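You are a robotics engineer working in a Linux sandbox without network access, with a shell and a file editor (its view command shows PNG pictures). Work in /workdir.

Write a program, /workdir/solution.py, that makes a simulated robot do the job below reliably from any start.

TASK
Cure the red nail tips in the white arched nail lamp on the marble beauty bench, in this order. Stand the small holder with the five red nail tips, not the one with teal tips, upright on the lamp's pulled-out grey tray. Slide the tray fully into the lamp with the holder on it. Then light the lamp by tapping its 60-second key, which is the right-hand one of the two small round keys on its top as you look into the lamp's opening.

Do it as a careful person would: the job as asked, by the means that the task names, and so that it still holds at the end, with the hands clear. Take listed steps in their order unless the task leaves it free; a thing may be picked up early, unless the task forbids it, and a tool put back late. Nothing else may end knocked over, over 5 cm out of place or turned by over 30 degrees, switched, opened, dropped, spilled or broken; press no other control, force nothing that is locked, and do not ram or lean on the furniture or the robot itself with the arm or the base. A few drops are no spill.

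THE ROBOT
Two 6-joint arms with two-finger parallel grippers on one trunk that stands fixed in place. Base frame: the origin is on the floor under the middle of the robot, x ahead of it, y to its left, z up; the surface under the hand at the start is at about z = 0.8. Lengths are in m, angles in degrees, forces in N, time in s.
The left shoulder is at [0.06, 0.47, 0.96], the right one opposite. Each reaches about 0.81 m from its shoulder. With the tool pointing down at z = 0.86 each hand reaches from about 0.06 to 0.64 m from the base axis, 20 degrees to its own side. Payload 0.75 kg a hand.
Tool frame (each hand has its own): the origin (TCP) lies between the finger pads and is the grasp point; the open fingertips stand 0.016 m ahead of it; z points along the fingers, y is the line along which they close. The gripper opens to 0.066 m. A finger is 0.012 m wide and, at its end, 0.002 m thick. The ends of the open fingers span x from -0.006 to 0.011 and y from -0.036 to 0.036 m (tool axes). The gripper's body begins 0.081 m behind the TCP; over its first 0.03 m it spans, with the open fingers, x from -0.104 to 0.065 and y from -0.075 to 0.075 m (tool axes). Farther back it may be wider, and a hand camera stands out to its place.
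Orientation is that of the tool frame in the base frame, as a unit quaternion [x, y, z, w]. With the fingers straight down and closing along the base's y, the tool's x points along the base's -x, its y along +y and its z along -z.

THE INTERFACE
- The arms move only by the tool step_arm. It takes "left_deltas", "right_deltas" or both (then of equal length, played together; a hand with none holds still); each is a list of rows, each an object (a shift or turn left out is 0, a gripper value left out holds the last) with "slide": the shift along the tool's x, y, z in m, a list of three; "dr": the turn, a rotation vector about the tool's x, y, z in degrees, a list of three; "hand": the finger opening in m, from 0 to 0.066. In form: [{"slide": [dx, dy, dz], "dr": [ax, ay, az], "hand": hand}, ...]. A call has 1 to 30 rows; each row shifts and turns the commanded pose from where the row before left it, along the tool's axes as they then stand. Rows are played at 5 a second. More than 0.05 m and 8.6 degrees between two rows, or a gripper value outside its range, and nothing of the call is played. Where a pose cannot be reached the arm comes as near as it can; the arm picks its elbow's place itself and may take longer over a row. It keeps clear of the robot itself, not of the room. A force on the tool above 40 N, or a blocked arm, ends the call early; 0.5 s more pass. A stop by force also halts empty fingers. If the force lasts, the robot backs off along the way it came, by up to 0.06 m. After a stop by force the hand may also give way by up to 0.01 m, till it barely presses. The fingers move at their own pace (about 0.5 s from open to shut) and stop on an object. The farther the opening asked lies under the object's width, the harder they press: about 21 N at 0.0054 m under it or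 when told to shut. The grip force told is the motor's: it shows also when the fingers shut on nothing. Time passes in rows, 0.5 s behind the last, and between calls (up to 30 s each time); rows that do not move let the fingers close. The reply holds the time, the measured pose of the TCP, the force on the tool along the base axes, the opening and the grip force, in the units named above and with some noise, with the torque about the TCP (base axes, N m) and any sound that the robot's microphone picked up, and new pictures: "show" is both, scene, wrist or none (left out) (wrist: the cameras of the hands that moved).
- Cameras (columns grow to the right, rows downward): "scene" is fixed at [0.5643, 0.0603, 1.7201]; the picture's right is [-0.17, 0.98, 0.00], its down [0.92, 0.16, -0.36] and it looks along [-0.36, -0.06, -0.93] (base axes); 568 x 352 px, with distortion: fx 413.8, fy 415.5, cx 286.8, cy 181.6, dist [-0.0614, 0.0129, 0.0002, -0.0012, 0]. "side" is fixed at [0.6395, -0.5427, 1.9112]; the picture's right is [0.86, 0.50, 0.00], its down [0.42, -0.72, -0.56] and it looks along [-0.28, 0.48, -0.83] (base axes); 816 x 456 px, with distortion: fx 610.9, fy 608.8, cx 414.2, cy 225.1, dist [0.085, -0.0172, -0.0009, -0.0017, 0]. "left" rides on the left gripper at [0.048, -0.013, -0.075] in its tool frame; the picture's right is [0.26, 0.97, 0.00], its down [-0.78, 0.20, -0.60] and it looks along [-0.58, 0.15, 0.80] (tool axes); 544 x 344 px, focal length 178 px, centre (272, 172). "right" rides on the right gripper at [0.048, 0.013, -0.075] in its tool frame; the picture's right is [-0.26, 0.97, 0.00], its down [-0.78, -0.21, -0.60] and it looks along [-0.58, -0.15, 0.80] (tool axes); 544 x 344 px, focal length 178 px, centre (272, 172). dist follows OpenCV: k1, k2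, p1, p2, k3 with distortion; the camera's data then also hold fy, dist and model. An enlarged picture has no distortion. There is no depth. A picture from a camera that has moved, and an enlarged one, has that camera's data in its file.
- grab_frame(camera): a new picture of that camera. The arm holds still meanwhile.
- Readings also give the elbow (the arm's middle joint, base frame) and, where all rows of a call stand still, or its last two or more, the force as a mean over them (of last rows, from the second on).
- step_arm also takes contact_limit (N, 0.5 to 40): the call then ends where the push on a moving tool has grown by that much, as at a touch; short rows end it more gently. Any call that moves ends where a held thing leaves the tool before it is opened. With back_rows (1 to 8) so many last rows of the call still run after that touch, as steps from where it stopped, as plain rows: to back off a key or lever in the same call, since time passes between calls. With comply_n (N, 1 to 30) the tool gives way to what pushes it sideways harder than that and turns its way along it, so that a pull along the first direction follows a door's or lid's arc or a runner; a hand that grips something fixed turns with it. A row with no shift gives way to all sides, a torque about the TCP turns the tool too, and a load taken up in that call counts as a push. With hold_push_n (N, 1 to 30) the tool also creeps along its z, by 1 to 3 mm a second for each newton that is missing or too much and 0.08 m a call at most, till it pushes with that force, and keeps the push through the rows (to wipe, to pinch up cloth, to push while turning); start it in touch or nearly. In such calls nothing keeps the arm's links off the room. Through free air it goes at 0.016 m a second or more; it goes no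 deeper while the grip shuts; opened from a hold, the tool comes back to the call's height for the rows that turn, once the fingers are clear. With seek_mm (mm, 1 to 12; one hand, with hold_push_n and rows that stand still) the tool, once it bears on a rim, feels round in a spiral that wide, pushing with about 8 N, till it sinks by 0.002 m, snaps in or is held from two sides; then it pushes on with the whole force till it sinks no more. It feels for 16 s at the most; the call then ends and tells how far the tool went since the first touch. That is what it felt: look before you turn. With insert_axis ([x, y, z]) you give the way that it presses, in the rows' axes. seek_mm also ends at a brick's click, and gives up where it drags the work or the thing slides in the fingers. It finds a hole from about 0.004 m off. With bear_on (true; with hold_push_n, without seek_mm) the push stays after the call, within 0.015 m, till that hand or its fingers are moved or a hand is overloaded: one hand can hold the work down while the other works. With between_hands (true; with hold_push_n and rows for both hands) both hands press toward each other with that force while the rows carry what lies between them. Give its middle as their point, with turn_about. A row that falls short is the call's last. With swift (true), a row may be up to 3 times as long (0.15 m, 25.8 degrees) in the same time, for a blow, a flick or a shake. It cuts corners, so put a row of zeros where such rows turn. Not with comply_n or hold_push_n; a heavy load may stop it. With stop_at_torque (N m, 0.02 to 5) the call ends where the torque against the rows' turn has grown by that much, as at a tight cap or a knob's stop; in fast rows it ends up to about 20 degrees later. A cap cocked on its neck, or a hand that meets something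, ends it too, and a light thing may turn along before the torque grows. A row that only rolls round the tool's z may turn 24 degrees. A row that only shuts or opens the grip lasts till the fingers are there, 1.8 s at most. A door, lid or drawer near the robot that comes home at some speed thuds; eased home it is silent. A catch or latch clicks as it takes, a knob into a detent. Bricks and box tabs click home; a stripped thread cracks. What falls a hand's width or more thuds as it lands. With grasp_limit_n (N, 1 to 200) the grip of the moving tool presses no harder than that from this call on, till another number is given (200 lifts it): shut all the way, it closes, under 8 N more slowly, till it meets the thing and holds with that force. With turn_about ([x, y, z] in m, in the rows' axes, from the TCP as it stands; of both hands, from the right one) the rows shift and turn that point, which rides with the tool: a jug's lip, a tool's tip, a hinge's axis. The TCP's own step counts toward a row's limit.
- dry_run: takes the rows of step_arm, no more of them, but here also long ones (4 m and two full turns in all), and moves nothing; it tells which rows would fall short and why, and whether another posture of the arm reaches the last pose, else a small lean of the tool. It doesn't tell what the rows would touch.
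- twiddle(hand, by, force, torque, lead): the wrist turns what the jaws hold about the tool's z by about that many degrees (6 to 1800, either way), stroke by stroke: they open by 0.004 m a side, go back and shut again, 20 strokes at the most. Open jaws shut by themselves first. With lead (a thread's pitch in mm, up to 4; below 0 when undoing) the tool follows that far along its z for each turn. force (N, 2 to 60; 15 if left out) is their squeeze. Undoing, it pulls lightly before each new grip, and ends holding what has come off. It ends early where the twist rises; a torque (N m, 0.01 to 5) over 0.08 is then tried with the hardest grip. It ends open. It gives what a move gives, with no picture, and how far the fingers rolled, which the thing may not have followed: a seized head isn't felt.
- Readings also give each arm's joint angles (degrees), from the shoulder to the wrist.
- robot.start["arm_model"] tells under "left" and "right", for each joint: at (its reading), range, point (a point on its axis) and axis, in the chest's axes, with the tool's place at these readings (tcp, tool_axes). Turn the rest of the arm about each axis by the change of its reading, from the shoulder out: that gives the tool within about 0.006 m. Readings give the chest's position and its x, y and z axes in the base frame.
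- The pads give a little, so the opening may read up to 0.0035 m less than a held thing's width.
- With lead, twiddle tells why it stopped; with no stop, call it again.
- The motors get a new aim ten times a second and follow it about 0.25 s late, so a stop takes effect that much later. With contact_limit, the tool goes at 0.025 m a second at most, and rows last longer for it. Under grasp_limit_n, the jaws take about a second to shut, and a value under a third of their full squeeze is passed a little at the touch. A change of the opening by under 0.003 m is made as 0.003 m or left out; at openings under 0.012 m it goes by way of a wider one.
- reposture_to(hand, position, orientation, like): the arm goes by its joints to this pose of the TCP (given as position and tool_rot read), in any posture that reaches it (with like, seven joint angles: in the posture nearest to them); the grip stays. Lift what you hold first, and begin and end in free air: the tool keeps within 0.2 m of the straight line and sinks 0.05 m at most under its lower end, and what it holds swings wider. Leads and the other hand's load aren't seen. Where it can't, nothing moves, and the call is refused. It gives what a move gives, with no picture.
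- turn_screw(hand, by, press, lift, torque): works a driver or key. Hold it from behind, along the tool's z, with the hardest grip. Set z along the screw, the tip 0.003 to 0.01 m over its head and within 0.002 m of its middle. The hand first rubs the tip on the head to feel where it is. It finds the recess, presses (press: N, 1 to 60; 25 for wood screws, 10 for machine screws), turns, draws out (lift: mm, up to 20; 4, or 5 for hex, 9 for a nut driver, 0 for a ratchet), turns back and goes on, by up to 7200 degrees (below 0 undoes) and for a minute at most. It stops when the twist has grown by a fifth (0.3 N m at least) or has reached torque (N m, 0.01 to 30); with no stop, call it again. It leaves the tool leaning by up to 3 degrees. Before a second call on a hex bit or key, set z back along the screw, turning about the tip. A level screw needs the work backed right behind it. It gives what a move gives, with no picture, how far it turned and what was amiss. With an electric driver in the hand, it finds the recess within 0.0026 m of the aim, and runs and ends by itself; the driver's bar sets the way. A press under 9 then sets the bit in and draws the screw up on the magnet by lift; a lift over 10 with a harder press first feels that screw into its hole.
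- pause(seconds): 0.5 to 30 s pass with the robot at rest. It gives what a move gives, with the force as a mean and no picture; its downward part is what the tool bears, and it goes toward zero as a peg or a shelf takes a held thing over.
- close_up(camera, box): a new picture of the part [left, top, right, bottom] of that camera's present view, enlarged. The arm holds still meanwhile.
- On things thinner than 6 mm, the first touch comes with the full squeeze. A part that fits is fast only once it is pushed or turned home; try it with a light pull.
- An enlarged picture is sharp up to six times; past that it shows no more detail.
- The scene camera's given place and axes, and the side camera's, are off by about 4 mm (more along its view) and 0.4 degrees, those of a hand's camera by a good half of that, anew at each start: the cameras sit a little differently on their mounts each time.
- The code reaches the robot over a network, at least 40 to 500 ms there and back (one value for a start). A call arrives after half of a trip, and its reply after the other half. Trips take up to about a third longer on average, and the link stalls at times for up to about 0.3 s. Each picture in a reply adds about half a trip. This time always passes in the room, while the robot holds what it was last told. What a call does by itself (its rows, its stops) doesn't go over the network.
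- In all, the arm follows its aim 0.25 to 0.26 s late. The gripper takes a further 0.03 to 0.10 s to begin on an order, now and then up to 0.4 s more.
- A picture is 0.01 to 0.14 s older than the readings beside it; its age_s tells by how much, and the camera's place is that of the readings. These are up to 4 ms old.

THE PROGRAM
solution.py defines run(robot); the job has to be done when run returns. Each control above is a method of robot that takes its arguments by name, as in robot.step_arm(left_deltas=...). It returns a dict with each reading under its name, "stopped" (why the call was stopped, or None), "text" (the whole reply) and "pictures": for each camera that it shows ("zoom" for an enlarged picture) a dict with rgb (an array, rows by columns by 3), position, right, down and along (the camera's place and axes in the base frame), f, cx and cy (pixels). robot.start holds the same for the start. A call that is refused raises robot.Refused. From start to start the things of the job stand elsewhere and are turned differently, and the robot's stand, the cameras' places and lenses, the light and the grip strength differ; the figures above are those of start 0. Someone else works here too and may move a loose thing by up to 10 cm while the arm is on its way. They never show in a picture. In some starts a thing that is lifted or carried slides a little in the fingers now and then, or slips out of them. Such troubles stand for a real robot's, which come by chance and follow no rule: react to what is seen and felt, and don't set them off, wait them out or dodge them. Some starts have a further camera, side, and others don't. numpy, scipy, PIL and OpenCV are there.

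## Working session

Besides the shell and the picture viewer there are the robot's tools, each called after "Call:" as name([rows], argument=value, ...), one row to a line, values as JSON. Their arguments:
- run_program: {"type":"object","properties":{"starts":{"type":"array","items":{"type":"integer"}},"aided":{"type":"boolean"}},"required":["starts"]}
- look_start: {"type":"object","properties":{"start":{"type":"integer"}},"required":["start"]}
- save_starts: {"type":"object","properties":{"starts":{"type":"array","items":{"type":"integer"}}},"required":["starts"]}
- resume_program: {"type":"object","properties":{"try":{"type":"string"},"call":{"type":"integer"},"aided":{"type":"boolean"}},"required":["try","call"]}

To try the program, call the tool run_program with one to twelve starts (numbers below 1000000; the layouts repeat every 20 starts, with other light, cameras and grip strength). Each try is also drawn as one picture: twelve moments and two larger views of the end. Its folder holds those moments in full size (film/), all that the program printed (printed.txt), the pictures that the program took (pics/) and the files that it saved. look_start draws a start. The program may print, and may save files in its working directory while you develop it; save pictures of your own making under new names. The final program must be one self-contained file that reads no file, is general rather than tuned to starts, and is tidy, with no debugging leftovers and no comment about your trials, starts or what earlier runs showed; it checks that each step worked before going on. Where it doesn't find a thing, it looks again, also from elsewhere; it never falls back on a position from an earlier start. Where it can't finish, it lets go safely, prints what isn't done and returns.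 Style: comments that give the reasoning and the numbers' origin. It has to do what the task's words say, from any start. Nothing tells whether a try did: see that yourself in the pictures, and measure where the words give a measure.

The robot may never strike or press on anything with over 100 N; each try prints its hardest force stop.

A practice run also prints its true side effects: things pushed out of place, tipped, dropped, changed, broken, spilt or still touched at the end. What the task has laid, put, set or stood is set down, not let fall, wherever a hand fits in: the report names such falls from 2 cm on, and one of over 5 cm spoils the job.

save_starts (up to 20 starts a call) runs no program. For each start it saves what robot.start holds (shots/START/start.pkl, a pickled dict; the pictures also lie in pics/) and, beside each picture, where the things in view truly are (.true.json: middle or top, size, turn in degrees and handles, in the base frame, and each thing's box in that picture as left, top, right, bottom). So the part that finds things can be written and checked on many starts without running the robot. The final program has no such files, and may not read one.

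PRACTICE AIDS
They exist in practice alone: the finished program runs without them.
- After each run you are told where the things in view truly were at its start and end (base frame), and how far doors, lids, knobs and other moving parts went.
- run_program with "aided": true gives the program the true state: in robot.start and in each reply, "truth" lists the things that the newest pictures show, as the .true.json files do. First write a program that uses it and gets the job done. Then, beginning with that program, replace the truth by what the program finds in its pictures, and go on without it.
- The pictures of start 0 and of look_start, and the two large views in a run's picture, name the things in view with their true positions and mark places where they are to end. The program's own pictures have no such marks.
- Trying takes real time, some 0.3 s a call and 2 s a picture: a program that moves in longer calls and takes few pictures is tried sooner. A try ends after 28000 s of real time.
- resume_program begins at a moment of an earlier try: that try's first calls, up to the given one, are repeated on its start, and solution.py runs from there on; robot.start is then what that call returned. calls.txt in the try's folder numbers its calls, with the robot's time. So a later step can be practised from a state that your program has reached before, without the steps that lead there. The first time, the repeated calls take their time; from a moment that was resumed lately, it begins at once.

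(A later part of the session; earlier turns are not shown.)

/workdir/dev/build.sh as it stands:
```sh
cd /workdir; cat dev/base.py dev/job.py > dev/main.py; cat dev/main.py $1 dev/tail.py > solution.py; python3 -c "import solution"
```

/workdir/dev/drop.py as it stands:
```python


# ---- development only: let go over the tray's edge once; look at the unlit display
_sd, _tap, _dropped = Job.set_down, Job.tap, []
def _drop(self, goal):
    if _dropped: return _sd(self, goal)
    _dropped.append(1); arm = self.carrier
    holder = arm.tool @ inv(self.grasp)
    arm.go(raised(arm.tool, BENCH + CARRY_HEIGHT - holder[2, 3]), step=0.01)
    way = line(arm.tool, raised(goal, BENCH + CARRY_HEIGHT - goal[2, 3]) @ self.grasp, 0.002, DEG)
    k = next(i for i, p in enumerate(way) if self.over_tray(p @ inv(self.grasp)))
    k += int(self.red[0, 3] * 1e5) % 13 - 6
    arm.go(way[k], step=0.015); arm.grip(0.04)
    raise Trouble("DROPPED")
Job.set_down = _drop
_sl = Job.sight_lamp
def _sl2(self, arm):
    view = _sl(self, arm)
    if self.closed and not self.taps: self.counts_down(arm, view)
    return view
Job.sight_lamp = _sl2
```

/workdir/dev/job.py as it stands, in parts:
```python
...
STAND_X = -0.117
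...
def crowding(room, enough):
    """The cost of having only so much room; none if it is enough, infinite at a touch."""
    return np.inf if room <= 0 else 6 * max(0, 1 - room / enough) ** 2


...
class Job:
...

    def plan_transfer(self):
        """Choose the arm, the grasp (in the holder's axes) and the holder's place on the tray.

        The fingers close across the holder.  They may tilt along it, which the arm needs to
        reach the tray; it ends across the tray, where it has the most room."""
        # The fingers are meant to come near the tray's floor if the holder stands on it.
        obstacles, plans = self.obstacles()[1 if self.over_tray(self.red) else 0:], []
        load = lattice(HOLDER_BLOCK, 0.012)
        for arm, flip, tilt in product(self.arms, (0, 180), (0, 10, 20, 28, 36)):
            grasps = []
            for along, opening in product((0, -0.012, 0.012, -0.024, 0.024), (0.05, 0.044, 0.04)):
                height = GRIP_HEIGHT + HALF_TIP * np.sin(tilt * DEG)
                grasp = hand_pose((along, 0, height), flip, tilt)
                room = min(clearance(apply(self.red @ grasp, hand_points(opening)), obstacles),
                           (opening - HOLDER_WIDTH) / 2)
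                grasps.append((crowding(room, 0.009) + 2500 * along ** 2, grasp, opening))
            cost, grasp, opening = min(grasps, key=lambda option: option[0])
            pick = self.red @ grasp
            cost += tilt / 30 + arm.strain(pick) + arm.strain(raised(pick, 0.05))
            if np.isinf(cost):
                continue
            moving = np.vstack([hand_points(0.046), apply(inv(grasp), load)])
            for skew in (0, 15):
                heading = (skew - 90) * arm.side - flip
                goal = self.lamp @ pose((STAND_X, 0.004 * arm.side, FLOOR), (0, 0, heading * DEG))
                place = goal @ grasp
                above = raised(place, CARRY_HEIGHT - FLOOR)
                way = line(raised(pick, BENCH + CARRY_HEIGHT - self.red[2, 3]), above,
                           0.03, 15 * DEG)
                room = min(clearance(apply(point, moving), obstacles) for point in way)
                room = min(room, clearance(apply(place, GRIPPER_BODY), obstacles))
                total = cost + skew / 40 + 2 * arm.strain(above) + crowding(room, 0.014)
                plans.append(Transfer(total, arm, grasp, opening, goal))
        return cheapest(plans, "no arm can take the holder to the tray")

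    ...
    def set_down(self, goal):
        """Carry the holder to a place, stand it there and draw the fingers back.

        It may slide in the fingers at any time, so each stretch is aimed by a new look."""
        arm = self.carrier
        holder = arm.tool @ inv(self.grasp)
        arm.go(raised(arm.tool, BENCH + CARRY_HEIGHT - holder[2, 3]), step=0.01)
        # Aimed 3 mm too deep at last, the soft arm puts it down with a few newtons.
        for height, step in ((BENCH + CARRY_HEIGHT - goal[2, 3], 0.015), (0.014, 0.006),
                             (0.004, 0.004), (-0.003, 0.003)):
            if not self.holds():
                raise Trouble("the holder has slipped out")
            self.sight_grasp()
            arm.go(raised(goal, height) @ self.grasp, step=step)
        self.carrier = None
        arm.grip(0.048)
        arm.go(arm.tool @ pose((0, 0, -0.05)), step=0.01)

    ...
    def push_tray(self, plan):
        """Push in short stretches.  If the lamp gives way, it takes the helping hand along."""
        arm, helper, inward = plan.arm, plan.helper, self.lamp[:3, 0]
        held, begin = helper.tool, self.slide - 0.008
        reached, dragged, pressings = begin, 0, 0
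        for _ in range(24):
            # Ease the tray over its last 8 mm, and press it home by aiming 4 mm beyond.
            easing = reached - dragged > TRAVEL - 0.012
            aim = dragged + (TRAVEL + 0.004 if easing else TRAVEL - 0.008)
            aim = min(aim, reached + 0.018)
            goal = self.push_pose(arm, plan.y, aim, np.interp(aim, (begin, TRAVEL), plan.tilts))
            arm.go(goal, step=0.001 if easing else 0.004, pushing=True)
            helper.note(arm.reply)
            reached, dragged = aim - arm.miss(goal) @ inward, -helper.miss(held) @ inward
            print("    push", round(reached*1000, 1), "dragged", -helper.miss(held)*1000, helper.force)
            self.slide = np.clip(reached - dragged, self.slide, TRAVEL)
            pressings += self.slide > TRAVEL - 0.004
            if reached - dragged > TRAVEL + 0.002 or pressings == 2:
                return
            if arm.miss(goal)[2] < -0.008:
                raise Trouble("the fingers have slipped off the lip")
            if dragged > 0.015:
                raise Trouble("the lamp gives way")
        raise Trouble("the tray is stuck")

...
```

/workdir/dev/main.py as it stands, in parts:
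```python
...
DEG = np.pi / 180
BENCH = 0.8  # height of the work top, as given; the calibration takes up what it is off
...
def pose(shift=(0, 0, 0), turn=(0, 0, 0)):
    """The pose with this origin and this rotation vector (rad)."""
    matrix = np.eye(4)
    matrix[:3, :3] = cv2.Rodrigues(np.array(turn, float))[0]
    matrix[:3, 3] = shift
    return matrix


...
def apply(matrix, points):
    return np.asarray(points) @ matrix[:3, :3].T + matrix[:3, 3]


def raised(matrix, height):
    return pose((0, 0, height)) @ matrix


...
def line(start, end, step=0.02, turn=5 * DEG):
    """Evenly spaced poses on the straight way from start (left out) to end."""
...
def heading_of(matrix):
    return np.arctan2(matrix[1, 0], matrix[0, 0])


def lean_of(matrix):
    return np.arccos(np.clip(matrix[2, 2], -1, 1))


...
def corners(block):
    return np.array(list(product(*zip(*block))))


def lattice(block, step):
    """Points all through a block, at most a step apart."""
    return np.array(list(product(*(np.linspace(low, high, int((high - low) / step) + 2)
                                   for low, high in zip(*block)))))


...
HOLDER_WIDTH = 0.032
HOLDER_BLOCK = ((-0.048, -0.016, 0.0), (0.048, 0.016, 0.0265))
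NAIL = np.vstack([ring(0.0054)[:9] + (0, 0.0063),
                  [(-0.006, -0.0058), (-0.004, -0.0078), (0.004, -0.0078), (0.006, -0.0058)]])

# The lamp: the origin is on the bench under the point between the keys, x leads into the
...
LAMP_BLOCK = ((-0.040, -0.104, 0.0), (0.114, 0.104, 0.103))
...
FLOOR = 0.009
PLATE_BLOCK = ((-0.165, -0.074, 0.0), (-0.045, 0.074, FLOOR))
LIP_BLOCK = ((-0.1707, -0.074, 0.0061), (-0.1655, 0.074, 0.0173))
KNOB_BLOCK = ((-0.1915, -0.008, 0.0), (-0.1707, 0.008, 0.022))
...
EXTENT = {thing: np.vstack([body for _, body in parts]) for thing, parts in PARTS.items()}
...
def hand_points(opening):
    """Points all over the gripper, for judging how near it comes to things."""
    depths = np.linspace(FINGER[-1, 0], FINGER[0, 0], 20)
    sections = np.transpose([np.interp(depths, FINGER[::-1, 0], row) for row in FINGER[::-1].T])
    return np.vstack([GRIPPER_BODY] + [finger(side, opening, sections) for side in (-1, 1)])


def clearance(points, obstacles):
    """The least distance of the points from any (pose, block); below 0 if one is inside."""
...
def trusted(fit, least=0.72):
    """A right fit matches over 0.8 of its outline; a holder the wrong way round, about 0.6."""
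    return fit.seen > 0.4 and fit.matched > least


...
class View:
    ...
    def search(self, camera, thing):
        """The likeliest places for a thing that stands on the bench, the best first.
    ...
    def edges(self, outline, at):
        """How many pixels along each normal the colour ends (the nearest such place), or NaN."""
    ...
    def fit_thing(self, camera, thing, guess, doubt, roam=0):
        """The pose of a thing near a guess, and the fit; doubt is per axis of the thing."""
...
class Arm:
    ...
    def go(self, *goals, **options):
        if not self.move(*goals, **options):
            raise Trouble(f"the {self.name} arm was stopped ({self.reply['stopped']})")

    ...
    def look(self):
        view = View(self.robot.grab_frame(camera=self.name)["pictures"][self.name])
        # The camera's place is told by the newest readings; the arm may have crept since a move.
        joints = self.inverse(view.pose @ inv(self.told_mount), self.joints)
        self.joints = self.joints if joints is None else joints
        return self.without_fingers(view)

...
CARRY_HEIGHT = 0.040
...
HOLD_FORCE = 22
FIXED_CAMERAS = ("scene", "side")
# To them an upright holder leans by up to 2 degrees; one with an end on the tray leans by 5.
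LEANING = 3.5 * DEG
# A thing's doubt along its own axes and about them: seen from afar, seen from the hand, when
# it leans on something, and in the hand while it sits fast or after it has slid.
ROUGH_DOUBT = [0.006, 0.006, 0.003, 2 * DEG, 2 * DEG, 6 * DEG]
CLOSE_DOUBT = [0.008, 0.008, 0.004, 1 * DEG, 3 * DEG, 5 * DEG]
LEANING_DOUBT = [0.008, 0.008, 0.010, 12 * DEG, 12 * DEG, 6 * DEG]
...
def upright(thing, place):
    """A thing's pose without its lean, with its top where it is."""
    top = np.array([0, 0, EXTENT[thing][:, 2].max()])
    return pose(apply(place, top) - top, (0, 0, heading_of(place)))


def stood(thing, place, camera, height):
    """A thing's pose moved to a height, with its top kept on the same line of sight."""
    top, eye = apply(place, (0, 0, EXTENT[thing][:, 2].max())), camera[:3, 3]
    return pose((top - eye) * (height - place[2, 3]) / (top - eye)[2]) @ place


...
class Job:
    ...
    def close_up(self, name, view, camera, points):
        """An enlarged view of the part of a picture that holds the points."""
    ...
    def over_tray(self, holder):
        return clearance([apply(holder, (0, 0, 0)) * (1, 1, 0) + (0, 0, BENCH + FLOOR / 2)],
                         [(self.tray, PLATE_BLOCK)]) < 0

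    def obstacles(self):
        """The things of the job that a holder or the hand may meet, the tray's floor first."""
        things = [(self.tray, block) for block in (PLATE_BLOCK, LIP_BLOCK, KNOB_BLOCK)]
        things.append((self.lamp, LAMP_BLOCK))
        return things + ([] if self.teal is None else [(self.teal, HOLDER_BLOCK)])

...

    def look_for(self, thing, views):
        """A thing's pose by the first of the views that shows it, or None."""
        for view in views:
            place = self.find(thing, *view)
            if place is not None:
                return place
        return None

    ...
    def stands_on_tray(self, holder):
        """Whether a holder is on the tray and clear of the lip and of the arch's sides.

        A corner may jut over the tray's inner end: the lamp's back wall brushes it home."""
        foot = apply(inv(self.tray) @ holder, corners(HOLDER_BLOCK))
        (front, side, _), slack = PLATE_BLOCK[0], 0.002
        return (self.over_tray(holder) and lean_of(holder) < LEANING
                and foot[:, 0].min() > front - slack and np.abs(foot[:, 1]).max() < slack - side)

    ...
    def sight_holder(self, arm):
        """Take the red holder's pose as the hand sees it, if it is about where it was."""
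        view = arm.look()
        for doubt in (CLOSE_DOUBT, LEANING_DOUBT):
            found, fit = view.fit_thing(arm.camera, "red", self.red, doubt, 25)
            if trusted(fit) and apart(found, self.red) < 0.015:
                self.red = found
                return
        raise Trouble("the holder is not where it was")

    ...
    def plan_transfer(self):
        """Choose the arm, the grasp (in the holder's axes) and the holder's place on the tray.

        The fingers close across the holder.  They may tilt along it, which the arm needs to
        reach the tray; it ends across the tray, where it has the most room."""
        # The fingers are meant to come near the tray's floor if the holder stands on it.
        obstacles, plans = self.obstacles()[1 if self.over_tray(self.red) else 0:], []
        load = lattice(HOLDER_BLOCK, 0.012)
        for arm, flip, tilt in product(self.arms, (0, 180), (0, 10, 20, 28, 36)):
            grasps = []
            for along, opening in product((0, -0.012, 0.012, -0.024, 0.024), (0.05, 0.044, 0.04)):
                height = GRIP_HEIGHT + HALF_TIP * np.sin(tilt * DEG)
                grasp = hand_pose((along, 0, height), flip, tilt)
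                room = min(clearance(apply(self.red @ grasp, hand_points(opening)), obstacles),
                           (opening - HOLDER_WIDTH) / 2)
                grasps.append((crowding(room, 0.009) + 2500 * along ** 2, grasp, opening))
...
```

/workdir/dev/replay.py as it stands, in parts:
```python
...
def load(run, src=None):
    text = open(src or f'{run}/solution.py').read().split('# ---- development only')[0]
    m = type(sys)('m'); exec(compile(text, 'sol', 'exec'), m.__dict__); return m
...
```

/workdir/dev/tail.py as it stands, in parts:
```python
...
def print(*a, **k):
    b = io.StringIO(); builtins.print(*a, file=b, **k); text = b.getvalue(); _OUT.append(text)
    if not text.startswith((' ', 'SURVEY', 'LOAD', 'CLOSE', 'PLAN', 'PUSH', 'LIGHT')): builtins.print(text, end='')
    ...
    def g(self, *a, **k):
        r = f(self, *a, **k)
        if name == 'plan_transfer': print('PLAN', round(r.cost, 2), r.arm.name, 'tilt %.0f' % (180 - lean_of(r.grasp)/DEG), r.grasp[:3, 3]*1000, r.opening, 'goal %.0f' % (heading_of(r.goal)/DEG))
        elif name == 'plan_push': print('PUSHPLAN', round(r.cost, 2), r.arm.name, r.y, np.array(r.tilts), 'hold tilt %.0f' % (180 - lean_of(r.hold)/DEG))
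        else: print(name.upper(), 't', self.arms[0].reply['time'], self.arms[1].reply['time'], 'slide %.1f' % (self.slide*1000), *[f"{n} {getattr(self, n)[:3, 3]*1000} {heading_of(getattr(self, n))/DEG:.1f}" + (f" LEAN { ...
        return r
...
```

View /workdir/runs/017_start1003/film.png

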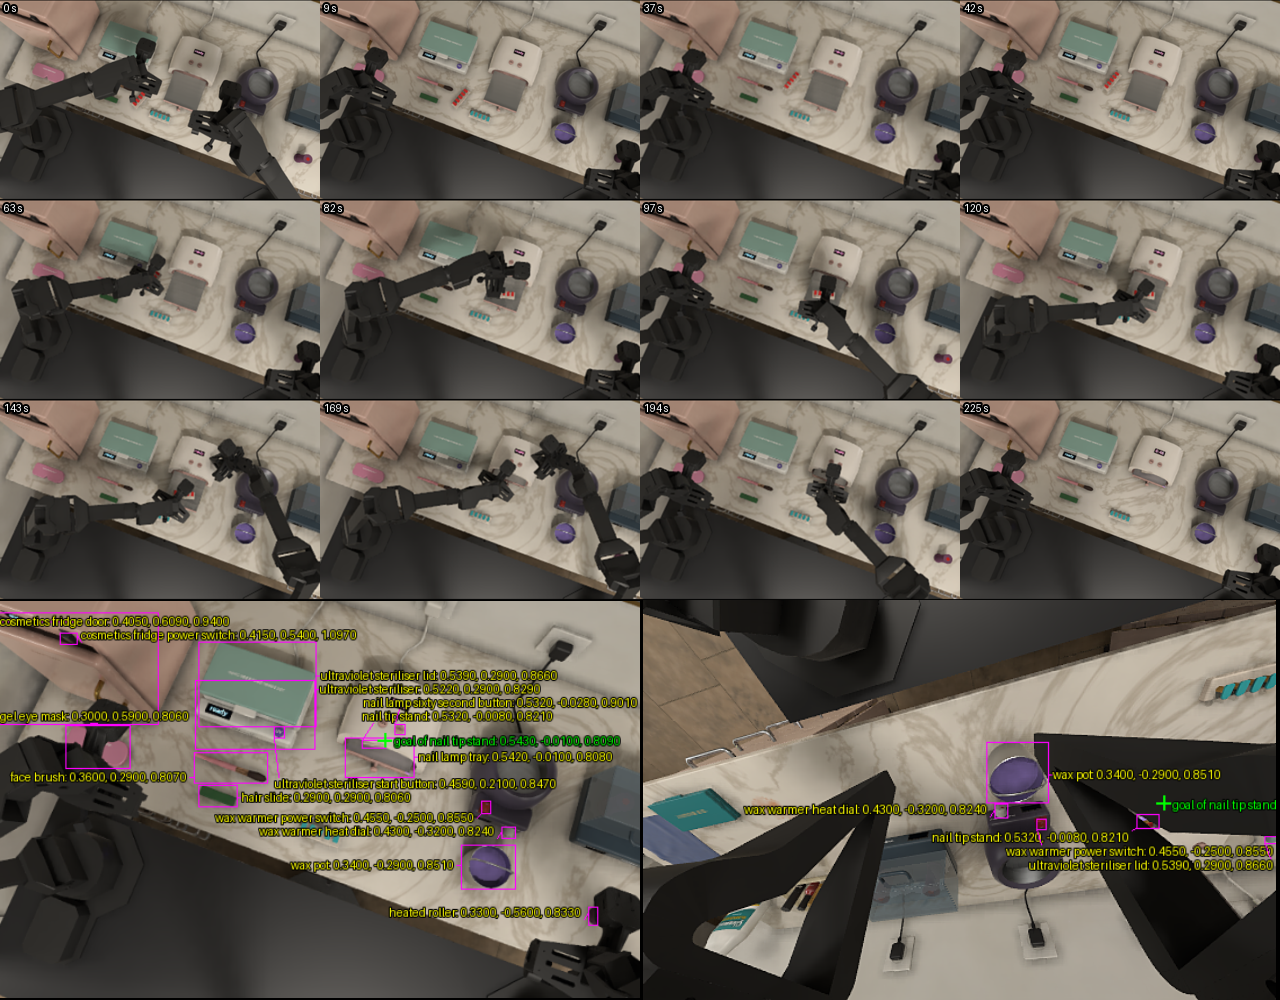

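```bash
cd /workdir && python3 - <<'EOF'
import glob, re, json, numpy as np
for f in sorted(glob.glob('runs/01[2-7]_*/debug.txt')):
    t = open(f).read().split('\n')
    prev=None; out=[]; trig=False
    for l in t:
        if l.startswith('Looking again') and ('not where' in l or 'no longer' in l or 'shifted' in l): trig=True
        if l.startswith('SURVEY'):
            m = re.search(r'red \[\s*([-\d.]+)\s+([-\d.]+)\s+([-\d.]+)\s*\] ([-\d.]+)', l)
            lm = re.search(r'lamp \[\s*([-\d.]+)\s+([-\d.]+)', l)
            if m:
                p = np.array([float(x) for x in m.groups()])
                if prev is not None and trig:
                    d = p-prev; L = np.array([float(x) for x in lm.groups()])
                    out.append(f"from {prev[:2]-L} to {p[:2]-L} z{p[2]:.0f} d {np.hypot(*d[:2]):.0f} turn {d[3]:.0f}")
                prev=p
            trig=False
    if out: print(f.split('/')[1], *out)
EOF
ls shots/3 shots/3/pics; python3 - <<'EOF'
import json,glob
f = sorted(glob.glob('/workdir/shots/3/pics/*scene*.true.json'))[0]
d = json.load(open(f))
for t in (d if isinstance(d,list) else d.get('things', d)):
    print(str(t)[:200])
EOF
```

```text
012_start4 from [-119.1    3.7] to [-63.7  -6.9] z809 d 56 turn -1
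013_start10 from [-242.5   53.2] to [-266.6  115. ] z800 d 66 turn 1
015_start21 from [-217.3   36.4] to [-248.7  120.8] z800 d 90 turn 0
015_start22 from [-121.7   86.1] to [-121.8   86.1] z800 d 0 turn 0
015_start27 from [-169.4   44.5] to [-169.4   44.5] z800 d 0 turn 0 from [-169.4   44.5] to [-169.4   44.5] z800 d 0 turn 0 from [-169.4   44.5] to [-169.4   44.5] z800 d 0 turn 0 from [-169.4   44.5] to [-169.5   44.5] z800 d 0 turn 0 from [-169.5   44.5] to [-169.4   44.5] z800 d 0 turn 0 from [-169.4   44.5] to [-169.4   44.5] z800 d 0 turn 0
015_start30 from [-191.3   24.2] to [-191.3   24.2] z800 d 0 turn 0 from [-192.    23.7] to [-192.    23.7] z800 d 0 turn 0 from [-191.3   24.1] to [-191.3   24.1] z800 d 0 turn 0 from [-191.1   23.6] to [-191.1   23.6] z800 d 0 turn 0 from [-191.9   24. ] to [-191.9   24. ] z800 d 0 turn 0 from [-191.4   23.7] to [-191.4   23.7] z800 d 0 turn 0 from [-191.   24.] to [-191.   24.] z800 d 0 turn 0 from [-191.3   23.8] to [-191.3   23.8] z800 d 0 turn 0
016_start33 from [-164.1  -16.5] to [-112.2  -21.9] z809 d 52 turn -3
017_start1001 from [-216.5   35.7] to [-281.2  103. ] z800 d 93 turn 0
017_start1003 from [-194.7  170.2] to [-106.4  150.9] z800 d 90 turn 0
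017_start1005 from [-259.5  150. ] to [-177.   140.1] z800 d 83 turn 1
017_start1008 from [-128.   111.1] to [-201.2  171.4] z804 d 95 turn -1
shots/3:
pics
start.pkl

shots/3/pics:
000_left.json
000_left.png
000_left.true.json
000_right.json
000_right.png
000_right.true.json
000_scene.json
000_scene.png
000_scene.true.json
000_side.json
000_side.png
000_side.true.json
{'name': 'nail tip stand', 'centre': [0.337, 0.159, 0.812], 'size': [0.096, 0.032, 0.024], 'yaw': -19.0, 'tilt': 0, 'foot_top_z': [0.8, 0.824], 'box': [330, 175, 353, 216]}
{'name': 'nail lamp tray inside', 'top': [0.425, -0.01, 0.809], 'size': [0.14, 0.1], 'yaw': -90.0}
{'name': 'nail lamp tray', 'centre': [0.424, -0.01, 0.808], 'handles': [[0.343, -0.01, 0.814]], 'moves': 'slides', 'axis': [-1.0, 0.0, 0.0], 'now': 0.115, 'shut_open': [0.0, 0.115], 'box': [255, 223, 
{'name': 'nail lamp sixty second button', 'centre': [0.53, -0.028, 0.901], 'handles': [[0.53, -0.028, 0.904]], 'moves': 'slides', 'axis': [0.0, 0.0, -1.0], 'now': -0.0, 'shut_open': [0.0, 0.003], 'box
{'name': 'ultraviolet steriliser start button', 'centre': [0.458, 0.21, 0.846], 'handles': [[0.458, 0.21, 0.85]], 'moves': 'slides', 'axis': [0.0, 0.0, -1.0], 'now': -0.0, 'shut_open': [0.0, 0.003], '
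{'name': 'hair slide', 'centre': [0.29, 0.29, 0.806], 'size': [0.082, 0.022, 0.012], 'yaw': -90.0, 'tilt': 0, 'foot_top_z': [0.8, 0.812], 'box': [359, 140, 392, 164]}
{'name': 'face brush', 'centre': [0.36, 0.29, 0.807], 'size': [0.17, 0.014, 0.014], 'yaw': -90.0, 'tilt': 0, 'foot_top_z': [0.8, 0.814], 'box': [363, 157, 422, 194]}
{'name': 'wax pot', 'centre': [0.34, -0.29, 0.851], 'size': [0.092, 0.086, 0.101], 'yaw': -90.0, 'tilt': 0, 'foot_top_z': [0.8, 0.901], 'box': [137, 276, 187, 320]}
{'name': 'nail tip stand', 'centre': [0.29, 0.054, 0.812], 'size': [0.096, 0.032, 0.024], 'yaw': -90.0, 'tilt': 0, 'foot_top_z': [0.8, 0.824], 'box': [271, 185, 313, 217]}
{'name': 'wax warmer power switch', 'centre': [0.455, -0.25, 0.855], 'handles': [[0.448, -0.25, 0.859]], 'moves': 'turns', 'axis': [0.0, -1.0, 0.0], 'pivot': [0.455, -0.25, 0.854], 'now': -7.0, 'shut_
{'name': 'ultraviolet steriliser lid', 'centre': [0.539, 0.29, 0.866], 'handles': [[0.468, 0.29, 0.866]], 'moves': 'turns', 'axis': [0.0, 1.0, 0.0], 'pivot': [0.604, 0.29, 0.86], 'now': -0.0, 'shut_op
{'name': 'nail lamp thirty second button', 'centre': [0.53, 0.008, 0.901], 'handles': [[0.53, 0.008, 0.904]], 'moves': 'slides', 'axis': [0.0, 0.0, -1.0], 'now': -0.0, 'shut_open': [0.0, 0.003], 'box'
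{'name': 'ultraviolet steriliser', 'centre': [0.521, 0.29, 0.829], 'size': [0.225, 0.162, 0.059], 'yaw': -90.0, 'tilt': 0, 'foot_top_z': [0.8, 0.859], 'box': [375, 176, 464, 288]}
{'name': 'wax warmer heat dial', 'centre': [0.429, -0.32, 0.824], 'handles': [[0.427, -0.32, 0.824]], 'moves': 'turns', 'axis': [1.0, 0.0, 0.0], 'pivot': [0.438, -0.32, 0.824], 'now': 0.0, 'shut_open'
{'name': 'cosmetics fridge power switch', 'centre': [0.415, 0.54, 1.097], 'handles': [[0.413, 0.54, 1.088]], 'moves': 'turns', 'axis': [0.0, -1.0, 0.0], 'pivot': [0.416, 0.54, 1.097], 'now': 7.0, 'shu
{'name': 'nail lamp', 'centre': [0.567, -0.01, 0.851], 'size': [0.208, 0.154, 0.103], 'yaw': -90.0, 'tilt': 0, 'foot_top_z': [0.8, 0.903], 'box': [276, 265, 399, 369]}
```

```bash
cd /workdir && sed -n 1,48p runs/017_start1008/debug.txt | grep -E "red |SURVEY|PLAN|Look" | cut -c1-190; python3 - <<'EOF'
import json,glob
seen={}
for s in range(20):
    for f in glob.glob(f'/workdir/shots/{s}/pics/*.true.json'):
        d=json.load(open(f)); d = d if isinstance(d,list) else d['things']
        for t in d:
            if 'size' in t and len(t['size'])==3: seen.setdefault(t['name'],(s,t['centre'],t['size'],t.get('foot_top_z')))
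for k,v in seen.items(): print(k,v)
EOF
```

```text
  fit#4 c9 red seen 1.00 match 0.59 [ 0.  -1.5 -4.1] [-0.1  1.8  1.4]
  fit#5 c9 red seen 1.00 match 1.00 [ 0.3  0.8 -7.6] [ 2.9 -2.7  1.1]
  fit#6 c9 red seen 1.00 match 1.00 [-0.7  3.2 -3.8] [4.9 1.  0.2]
SURVEY t 1.8 3.8 slide 3.1 lamp [524.5  36.2 800. ] -0.2 red [396.5 147.3 804. ] 13.3 LEAN [1.8 7.7] teal [289.5  13.5 800. ] -89.6
PLAN 2.59 left tilt 36 [-6.4  0.  20.1] 0.044 goal -75
  fit#10 c20 red seen 1.00 match 0.00 [0. 0. 0.] [0. 0. 0.]
  fit#11 c20 red seen 1.00 match 0.00 [0. 0. 0.] [0. 0. 0.]
Looking again: the holder is not where it was.
  fit#16 c29 red seen 1.00 match 0.61 [-0.8 -2.2 -2.6] [-0.   3.3  0.3]
  fit#17 c29 red seen 1.00 match 1.00 [ 0.5  1.7 -5. ] [ 3.5 -3.2  0.4]
  fit#18 c29 red seen 1.00 match 1.00 [-1.   2.6 -3.7] [2.9 0.8 0.2]
SURVEY t 37.0 3.8 slide 3.0 lamp [524.5  36.2 800. ] -0.2 red [323.3 207.6 804. ] 12.6 LEAN [2.4 6.3] teal [289.5  13.5 800. ] -89.6
PLAN 1.49 left tilt 28 [-4.2  0.  20.2] 0.05 goal -75
  fit#19 c33 red seen 1.00 match 1.00 [-4.7  3.4 -5.2] [-1.1  2.6  1.5]
  fit#20 c35 red seen 1.00 match 1.00 [ 0.  -0.8 -0.3] [-1.1 -0.  -0.1]
  fit#21 c38 red seen 1.00 match 0.93 [ 0.1 -0.6 -0.6] [-1.4 -0.3 -0.1]
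  fit#22 c42 red seen 0.90 match 0.90 [-0.2  0.1  0.1] [-0.8  0.  -0. ]
  fit#23 c42 red seen 0.90 match 0.90 [-0.2  0.1  0.1] [-0.8  0.  -0. ]
  fit#24 c44 red seen 0.92 match 0.86 [-0.1 -0.2 -3.1] [1.  1.1 0.3]
  fit#25 c44 red seen 0.92 match 0.86 [-0.  -0.2 -3.1] [1.  1.1 0.3]
  fit#26 c46 red seen 0.92 match 0.84 [ 0.  -0.1 -0.2] [ 0.  -0.4  0.2]
  fit#27 c46 red seen 0.92 match 0.84 [ 0.  -0.1 -0.2] [ 0.  -0.4  0.2]
nail tip stand (0, [0.281, 0.061, 0.812], [0.096, 0.032, 0.024], [0.8, 0.824])
wax pot (0, [0.34, -0.29, 0.851], [0.092, 0.086, 0.101], [0.8, 0.901])
hair slide (0, [0.29, 0.29, 0.806], [0.082, 0.022, 0.012], [0.8, 0.812])
face brush (0, [0.36, 0.29, 0.807], [0.17, 0.014, 0.014], [0.8, 0.814])
nail lamp (0, [0.567, -0.01, 0.851], [0.208, 0.154, 0.103], [0.8, 0.903])
ultraviolet steriliser (0, [0.521, 0.29, 0.829], [0.225, 0.162, 0.059], [0.8, 0.859])
wax warmer (0, [0.535, -0.29, 0.842], [0.163, 0.194, 0.085], [0.8, 0.885])
```

```bash
cd /workdir && python3 - <<'EOF'
s = open('dev/job.py').read()
old = s[s.index('    def obstacles(self):'):s.index('    def look_for(self, thing, views):')]
new = '''    def edges(self, holder=None):
        """The low things of the job, but for the tray's floor if this holder stands over it."""
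        things = [(self.tray, LIP_BLOCK), (self.tray, KNOB_BLOCK)]
        if holder is None or not self.over_tray(holder):
            things.append((self.tray, PLATE_BLOCK))
        return things + ([] if self.teal is None else [(self.teal, HOLDER_BLOCK)])

    def standing(self, thing, place, camera):
        """From afar, a thing's height is better told by what it stands on than by its size."""
        place = stood(thing, upright(thing, place), camera, BENCH + FLOOR)
        on_tray = thing != "lamp" and self.over_tray(place)
        return place if on_tray else stood(thing, place, camera, BENCH)

    def leaning(self, holder, camera):
        """A holder that has fallen on an edge lies at the lowest place where it is in nothing."""
        for height in BENCH + np.arange(0, 0.04, 0.001):
            holder = stood("red", holder, camera, height)
            base = apply(holder, HOLDER_BASE)
            if base[:, 2].min() > BENCH and clearance(base, self.edges()) > 0:
                break
        return holder

    def find(self, thing, name, view, camera):
        """Try the likely places in a view, each in an enlarged picture.  Gives a pose or None."""
        # The tips are not quite in the middle, so it matters which way round a holder is.
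        turns = (0,) if thing == "lamp" else (0, np.pi)
        for guess in view.search(camera, thing):
            guess = self.standing(thing, guess, camera)
            zoom = self.close_up(name, view, camera, apply(guess, EXTENT[thing]))
            found, fit = max((zoom.fit_thing(camera, thing, guess @ pose(turn=(0, 0, turn)),
                                             ROUGH_DOUBT, 20) for turn in turns),
                             key=lambda result: result[1].matched)
            place = self.standing(thing, found, camera)
            # The tips tell a lean only to some degrees, and a hand's camera adds its own error.
            # So it is believed only from a fixed camera, and with an edge there to lean on.
            if (thing == "red" and name in FIXED_CAMERAS and lean_of(found) > 3.5 * DEG
                    and clearance(apply(place, HOLDER_BASE), self.edges(place)) < 0.012):
                found, fit = zoom.fit_thing(camera, thing, found, LEANING_DOUBT)
                place = self.leaning(found, camera)
            if trusted(fit):
                return place
        return None

'''
s = s.replace(old, new)
s = s.replace('''FIXED_CAMERAS = ("scene", "side")
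# To them an upright holder leans by up to 2 degrees; one with an end on the tray leans by 5.
LEANING = 3.5 * DEG
''', '''FIXED_CAMERAS = ("scene", "side")
''')
s = s.replace('''        A corner may jut over the tray's inner end: the lamp's back wall brushes it home."""
        foot = apply(inv(self.tray) @ holder, corners(HOLDER_BLOCK))
        (front, side, _), slack = PLATE_BLOCK[0], 0.002
        return (self.over_tray(holder) and lean_of(holder) < LEANING
''', '''        With one side on the lip it would lean by 15 degrees.  A corner may jut over the tray's
        inner end: the lamp's back wall brushes it home."""
        foot = apply(inv(self.tray) @ holder, corners(HOLDER_BLOCK))
        (front, side, _), slack = PLATE_BLOCK[0], 0.002
        return (self.over_tray(holder) and lean_of(holder) < 11 * DEG
''')
s = s.replace('''        # The fingers are meant to come near the tray's floor if the holder stands on it.
        obstacles, plans = self.obstacles()[1 if self.over_tray(self.red) else 0:], []
''', '''        obstacles, plans = self.edges(self.red) + [(self.lamp, LAMP_BLOCK)], []
''')
s = s.replace('''        view = arm.look()
        for doubt in (CLOSE_DOUBT, LEANING_DOUBT):
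''', '''        view = arm.look()
        leans = lean_of(self.red) > 3.5 * DEG
        for doubt in (LEANING_DOUBT,) if leans else (CLOSE_DOUBT, LEANING_DOUBT):
''')
open('dev/job.py', 'w').write(s)
b = open('dev/base.py').read()
b = b.replace('''HOLDER_BLOCK = ((-0.048, -0.016, 0.0), (0.048, 0.016, 0.0265))
''', '''HOLDER_BLOCK = ((-0.048, -0.016, 0.0), (0.048, 0.016, 0.0265))
# Points that are surely in its base, even if its place is 3 mm off.
HOLDER_BASE = lattice(((-0.045, -0.013, 0.0), (0.045, 0.013, 0.008)), 0.004)
''')
open('dev/base.py', 'w').write(b)
EOF
sh dev/build.sh; grep -n "rested\|obstacles()\|LEANING\b" dev/job.py dev/tail.py dev/drop.py
cat > dev/moversim.py <<'EOF'
import sys, json, glob, pickle, time
sys.path.insert(0, '/workdir/dev')
from main import *
class R:
    def __init__(s, start): s.start = start
def truth(S):
    out = []
    for f in sorted(glob.glob(f'/workdir/shots/{S}/pics/*.true.json')):
        d = json.load(open(f)); d = d if isinstance(d, list) else d['things']
        for t in d:
            if not any(t['name'] == o['name'] and t.get('centre') == o.get('centre') for o in out): out.append(t)
    return out
def world(S):
    T = truth(S); g = lambda n: [t for t in T if t['name'] == n]
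    c = g('nail lamp')[0]['centre']; lamp = pose((c[0] - 0.037, c[1], BENCH))
    st = g('nail tip stand'); st.sort(key=lambda t: abs(t['yaw'] + 90) < 0.01)
    P = lambda t: pose((*t['centre'][:2], BENCH), (0, 0, t['yaw'] * DEG))
    box = lambda x, y, dx, dy, h: (lamp @ pose((x - 0.53, y + 0.01, 0)), ((-dx/2, -dy/2, -0.1), (dx/2, dy/2, h)))
    others = {'ster': box(0.521, 0.29, 0.162, 0.225, 0.050), 'lid': box(0.536, 0.29, 0.136, 0.225, 0.074), 'pot': box(0.34, -0.29, 0.08, 0.08, 0.101),
              'warm': box(0.535, -0.29, 0.194, 0.163, 0.085), 'brush': box(0.36, 0.29, 0.014, 0.17, 0.014), 'slide': box(0.29, 0.29, 0.022, 0.082, 0.012)}
    return lamp, P(st[0]), P(st[1]), others
def samples(S, n, rng):
    lamp, red, teal, others = world(S)
    fixed = list(others.values()) + [(lamp, b) for b in (LAMP_BLOCK, PLATE_BLOCK, LIP_BLOCK, KNOB_BLOCK)] + [(teal, HOLDER_BLOCK)]
    body = lattice(HOLDER_BLOCK, 0.006); yield red
    while n:
        a, d = rng.uniform(0, 2*np.pi), rng.uniform(0.06, 0.1)
        r = pose((d*np.cos(a), d*np.sin(a), 0)) @ red
        pts = apply(r, body)
        if clearance(pts, fixed) < 0.012 or apply(inv(lamp), pts)[:, 0].min() < -0.335: continue
        n -= 1; yield r
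def judge(job, plan, others):
    pick = job.red @ plan.grasp; above = raised(plan.goal @ plan.grasp, CARRY_HEIGHT - FLOOR)
    res = {}
    for name, ob in others.items():
        a = min(clearance(apply(pick @ pose((0, 0, -d)), hand_points(plan.opening)), [ob]) for d in (0, 0.02, 0.04))
        mv = np.vstack([hand_points(0.032), apply(inv(plan.grasp), lattice(HOLDER_BLOCK, 0.012))])
        b = min(clearance(apply(p, mv), [ob]) for p in line(raised(pick, CARRY_HEIGHT), above, 0.015))
        if min(a, b) < 0.004: res[name] = (round(a*1000), round(b*1000))
    return res
if __name__ == '__main__':
    for S in map(int, sys.argv[2:]):
        rng = np.random.default_rng(S); job = Job(R(pickle.load(open(f'/workdir/shots/{S}/start.pkl', 'rb'))))
        job.lamp, _, job.teal, others = world(S)
        for k, r in enumerate(samples(S, int(sys.argv[1]), rng)):
            job.red = r; tag = f"{S} {k} {np.round((r - job.lamp)[:2, 3]*1000)} {heading_of(r)/DEG:.0f}"
            try: plan = job.plan_transfer()
            except Trouble: print(tag, 'NOPLAN', flush=True); continue
            res = judge(job, plan, others)
            print(tag, 'HIT' if res else 'ok', plan.arm.name, 'tilt %.0f' % (180 - lean_of(plan.grasp)/DEG), 'cost %.1f' % plan.cost, res, flush=True)
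EOF
export OMP_NUM_THREADS=1 OPENBLAS_NUM_THREADS=1
(timeout 560 python3 dev/moversim.py 10 0 1 2 3 4 5 6 7 8 9 > /tmp/ms_a.txt 2>&1 &) ; timeout 560 python3 dev/moversim.py 10 10 11 12 13 14 15 16 17 18 19 > /tmp/ms_b.txt 2>&1; sleep 10; cat /tmp/ms_a.txt /tmp/ms_b.txt | wc -l; cat /tmp/ms_a.txt /tmp/ms_b.txt | grep -v " ok "
```

```text
220
2 4 [-83. 142.] -5 HIT left tilt 20 cost 5.2 {'ster': (0, 31)}
2 5 [-83. 138.] -5 HIT left tilt 20 cost 5.0 {'ster': (4, 36)}
2 7 [-70. 148.] -5 NOPLAN
2 8 [-85. 142.] -5 HIT left tilt 20 cost 4.1 {'ster': (0, 34)}
4 6 [-204.  199.] 109 HIT left tilt 20 cost 2.1 {'brush': (3, 28)}
17 5 [-99. 150.] -25 HIT left tilt 20 cost 1.9 {'ster': (-2, 29)}
```

```bash
cd /workdir && python3 - <<'EOF'
import pickle, numpy as np, re, glob
np.set_printoptions(precision=1, suppress=True, linewidth=220)
for f in sorted(glob.glob('runs/01[3467]_*/debug.txt')):
    t = open(f).read().split('\n')
    idx = [i for i,l in enumerate(t) if l.startswith('    push')]
    if not idx: continue
    L = pickle.load(open(f.replace('debug.txt','log.pkl'),'rb'))
    out=[]
    for i in idx:
        m = re.search(r'mv c(\d+)', t[i-1])
        if not m: continue
        n,k,r = L[int(m.group(1))]
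        if n!='step_arm': continue
        rows = k.get('left_deltas') or k.get('right_deltas')
        sl = np.array([np.linalg.norm(x['slide']) for x in rows])*1000
        if np.median(sl) < 1.6: out.append(('THUD ' if 'thud' in r['text'] else '') + f"->{t[i].split()[1]} n{len(sl)} max {sl.max():.1f}@{sl.argmax()}")
    if any('THUD' in o for o in out) or '017' in f: print(f.split('/')[1], ' | '.join(out))
EOF
```

```text
013_start5 THUD ->117.3 n13 max 0.9@12 | ->117.3 n4 max 2.2@1
016_start33 THUD ->117.7 n12 max 1.0@11
017_start1000 ->112.2 n14 max 0.9@13 | ->113.6 n8 max 2.7@4
017_start1001 ->114.8 n14 max 1.0@13 | ->115.8 n6 max 32.1@2
017_start1002 ->117.6 n14 max 0.9@13
017_start1003 ->113.6 n14 max 1.0@1 | ->115.6 n7 max 0.9@6
017_start1004 THUD ->114.7 n16 max 0.9@15 | ->115.8 n5 max 1.1@1
017_start1005 ->115.2 n12 max 0.9@11 | ->115.8 n6 max 27.8@5
017_start1006 THUD ->114.9 n13 max 0.9@1 | ->116.1 n7 max 30.2@2
017_start1007 ->116.4 n12 max 1.0@0 | ->116.2 n4 max 17.8@1
017_start1008 ->119.0 n14 max 6.4@1
017_start1009 ->115.8 n12 max 1.0@11 | ->117.3 n5 max 32.9@4
```

```bash
cd /workdir && python3 - <<'EOF'
s = open('dev/job.py').read()
s = s.replace('step=0.001 if easing else 0.004', 'step=0.0005 if easing else 0.004')
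s = s.replace('''    def plan_transfer(self):
''', '''    def lifting(self, holder):
        """A holder's poses when it is lifted, and when it is then drawn back from the lamp."""
        lifted = raised(holder, BENCH + CARRY_HEIGHT - holder[2, 3])
        back = min(0, STAND_X - (inv(self.lamp) @ holder)[0, 3])
        return lifted, pose(back * self.lamp[:3, 0]) @ lifted

    def plan_transfer(self):
''')
s = s.replace('''                way = line(raised(pick, BENCH + CARRY_HEIGHT - self.red[2, 3]), above,
                           0.03, 15 * DEG)
''', '''                way = line(self.lifting(self.red)[1] @ grasp, above, 0.03, 15 * DEG)
''')
s = s.replace('''        holder = arm.tool @ inv(self.grasp)
        arm.go(raised(arm.tool, BENCH + CARRY_HEIGHT - holder[2, 3]), step=0.01)
''', '''        arm.go(*(holder @ self.grasp for holder in self.lifting(arm.tool @ inv(self.grasp))),
               step=0.01)
''')
open('dev/job.py', 'w').write(s)
EOF
sh dev/build.sh
export OMP_NUM_THREADS=1 OPENBLAS_NUM_THREADS=1
(timeout 560 python3 dev/moversim.py 30 2 8 3 9 > /tmp/ms_a.txt 2>&1 &) ; timeout 560 python3 dev/moversim.py 15 11 12 13 14 15 16 17 19 > /tmp/ms_b.txt 2>&1; sleep 15; cat /tmp/ms_a.txt /tmp/ms_b.txt | wc -l; cat /tmp/ms_a.txt /tmp/ms_b.txt | grep -v " ok "
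```

```text
252
2 4 [-83. 142.] -5 HIT left tilt 28 cost 1.5 {'ster': (0, 32)}
2 5 [-83. 138.] -5 HIT left tilt 28 cost 1.5 {'ster': (3, 35)}
2 7 [-70. 148.] -5 HIT left tilt 28 cost 1.5 {'ster': (-3, 24)}
2 8 [-85. 142.] -5 HIT left tilt 28 cost 1.5 {'ster': (0, 34)}
2 11 [-92. 157.] -5 HIT left tilt 28 cost 1.5 {'ster': (2, 23)}
2 12 [-73. 138.] -5 HIT left tilt 28 cost 1.5 {'ster': (2, 31)}
2 13 [-86. 139.] -5 HIT left tilt 28 cost 1.5 {'ster': (2, 36)}
2 14 [-157.  185.] -5 HIT left tilt 28 cost 1.6 {'brush': (1, 34)}
2 15 [-81. 146.] -5 HIT left tilt 28 cost 1.5 {'ster': (-2, 29)}
2 16 [-48. 139.] -5 HIT left tilt 28 cost 1.5 {'ster': (-3, 28), 'lid': (-8, 20)}
2 17 [-53. 143.] -5 HIT left tilt 28 cost 1.5 {'ster': (-4, 25), 'lid': (-5, 20)}
2 25 [-73. 151.] -5 HIT left tilt 28 cost 1.5 {'ster': (-4, 22)}
2 30 [-58. 151.] -5 HIT left tilt 28 cost 1.5 {'ster': (-8, 21), 'lid': (-2, 17)}
8 29 [-69. 145.] 14 HIT left tilt 28 cost 1.5 {'ster': (1, 27)}
3 11 [-107.  150.] -19 HIT left tilt 20 cost 1.8 {'ster': (3, 34)}
9 25 [-185.  187.] 170 HIT left tilt 36 cost 2.3 {'brush': (3, 36)}
17 5 [-99. 150.] -25 HIT left tilt 20 cost 1.9 {'ster': (-2, 29)}
17 11 [-89. 153.] -25 HIT left tilt 20 cost 1.9 {'ster': (-5, 23)}
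```

```bash
cd /workdir && grep -h "^PLAN" runs/01[2-7]_*/debug.txt | sed -E 's/PLAN [0-9.]+ //; s/goal.*//' | sort | uniq -c | sort -rn | head -20; grep -B12 "held thing" runs/017_start1005/debug.txt | grep -E "mv|fit" | tail -6 | cut -c1-170; grep -A12 "^Looking again: the left" runs/017_start1005/debug.txt | grep SURVEY | cut -c1-200
```

```text
     13 left tilt 20 [-14.   0.  20.] 0.05 
     10 left tilt 20 [-2.  0. 20.] 0.05 
      9 left tilt 28 [-4.2  0.  20.2] 0.05 
      9 left tilt 28 [ 4.2 -0.  20.2] 0.05 
      7 right tilt 28 [-4.2  0.  20.2] 0.05 
      7 left tilt 20 [26. -0. 20.] 0.05 
      3 left tilt 36 [ 5.6  0.  20.1] 0.044 
      3 left tilt 20 [ 2. -0. 20.] 0.05 
      2 right tilt 28 [ 4.2 -0.  20.2] 0.05 
      2 left tilt 36 [-6.4  0.  20.1] 0.05 
      2 left tilt 36 [ 6.4 -0.  20.1] 0.05 
      2 left tilt 20 [-14.   0.  20.] 0.044 
      1 right tilt 20 [-2.  0. 20.] 0.05 
      1 right tilt 20 [-14.   0.  20.] 0.05 
      1 left tilt 36 [-6.4  0.  20.1] 0.044 
      1 left tilt 36 [-30.4   0.   20.1] 0.04 
      1 left tilt 28 [16.2 -0.  20.2] 0.04 
      1 left tilt 28 [-4.2  0.  20.2] 0.044 
      1 left tilt 28 [-4.2  0.  20.2] 0.04 
      1 left tilt 28 [-28.2   0.   20.2] 0.04 
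  fit#20 c42 red seen 0.90 match 0.80 [ 1.2 -1.7  0.3] [ 0.7 -0.5 -0.2]
  fit#21 c42 red seen 0.90 match 0.80 [ 1.3 -1.6  0.2] [ 0.7 -0.5 -0.2]
    mv c43 l t58.3 to [403.7 142.6 842.3] miss [-1.8  0.1 -1.4] F [-0.3, 0.7, -10.1] el 110 wr 27 gap 0.031 
  fit#22 c44 red seen 0.90 match 0.79 [-1.1 -0.2  0.5] [ 0.   0.4 -0.1]
  fit#23 c44 red seen 0.90 match 0.79 [-1.2 -0.2  0.5] [ 0.   0.5 -0.1]
    mv c45 l t62.0 to [467.5   4.6 841.8] miss [  8.2 -16.9   3.2] F [-5.8, 6.3, -1.3] el 72 wr 43 gap 0.0 stopped in row 10 (left hand): the held thing left the tool; th
SURVEY t 68.7 3.6 slide -0.7 lamp [585.3  -0.5 800. ] 0.4 red [449.7  44.3 809. ] -69.7 teal [344.3  12.5 800. ] -89.9
```

```bash
cd /workdir && python3 - <<'EOF'
s = open('dev/job.py').read()
old = '''                grasps.append((crowding(room, 0.009) + 2500 * along ** 2, grasp, opening))
'''
new = '''                # The middle is best.  But tall things stand in a row with the lamp, so a holder
                # that is back among them is taken nearer its front end.
                deep = max(0, (inv(self.lamp) @ self.red @ grasp)[0, 3] - STAND_X)
                grasps.append((crowding(room, 0.009) + 2500 * along ** 2 + 120 * deep,
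                               grasp, opening))
'''
assert old in s
s = s.replace(old, new)
open('dev/job.py', 'w').write(s)
EOF
sh dev/build.sh
export OMP_NUM_THREADS=1 OPENBLAS_NUM_THREADS=1
(timeout 560 python3 dev/moversim.py 30 2 8 3 9 > /tmp/ms_a.txt 2>&1 &) ; timeout 560 python3 dev/moversim.py 15 11 12 13 14 15 16 17 19 > /tmp/ms_b.txt 2>&1; sleep 15; cat /tmp/ms_a.txt /tmp/ms_b.txt | wc -l; cat /tmp/ms_a.txt /tmp/ms_b.txt | grep -v " ok "
```

```text
252
2 7 [-70. 148.] -5 HIT left tilt 20 cost 5.0 {'ster': (0, 28)}
2 12 [-73. 138.] -5 HIT left tilt 20 cost 4.7 {'ster': (4, 37)}
2 14 [-157.  185.] -5 HIT left tilt 28 cost 1.6 {'brush': (1, 34)}
2 16 [-48. 139.] -5 HIT left tilt 20 cost 7.7 {'ster': (-2, 29)}
2 17 [-53. 143.] -5 HIT left tilt 20 cost 7.0 {'ster': (-1, 27)}
2 25 [-73. 151.] -5 HIT left tilt 20 cost 4.6 {'ster': (4, 26)}
2 30 [-58. 151.] -5 HIT left tilt 20 cost 6.4 {'ster': (-5, 23)}
9 25 [-185.  187.] 170 HIT left tilt 36 cost 2.3 {'brush': (3, 36)}
17 5 [-99. 150.] -25 HIT left tilt 20 cost 2.3 {'ster': (2, 31)}
17 11 [-89. 153.] -25 HIT left tilt 20 cost 3.3 {'ster': (2, 24)}
```

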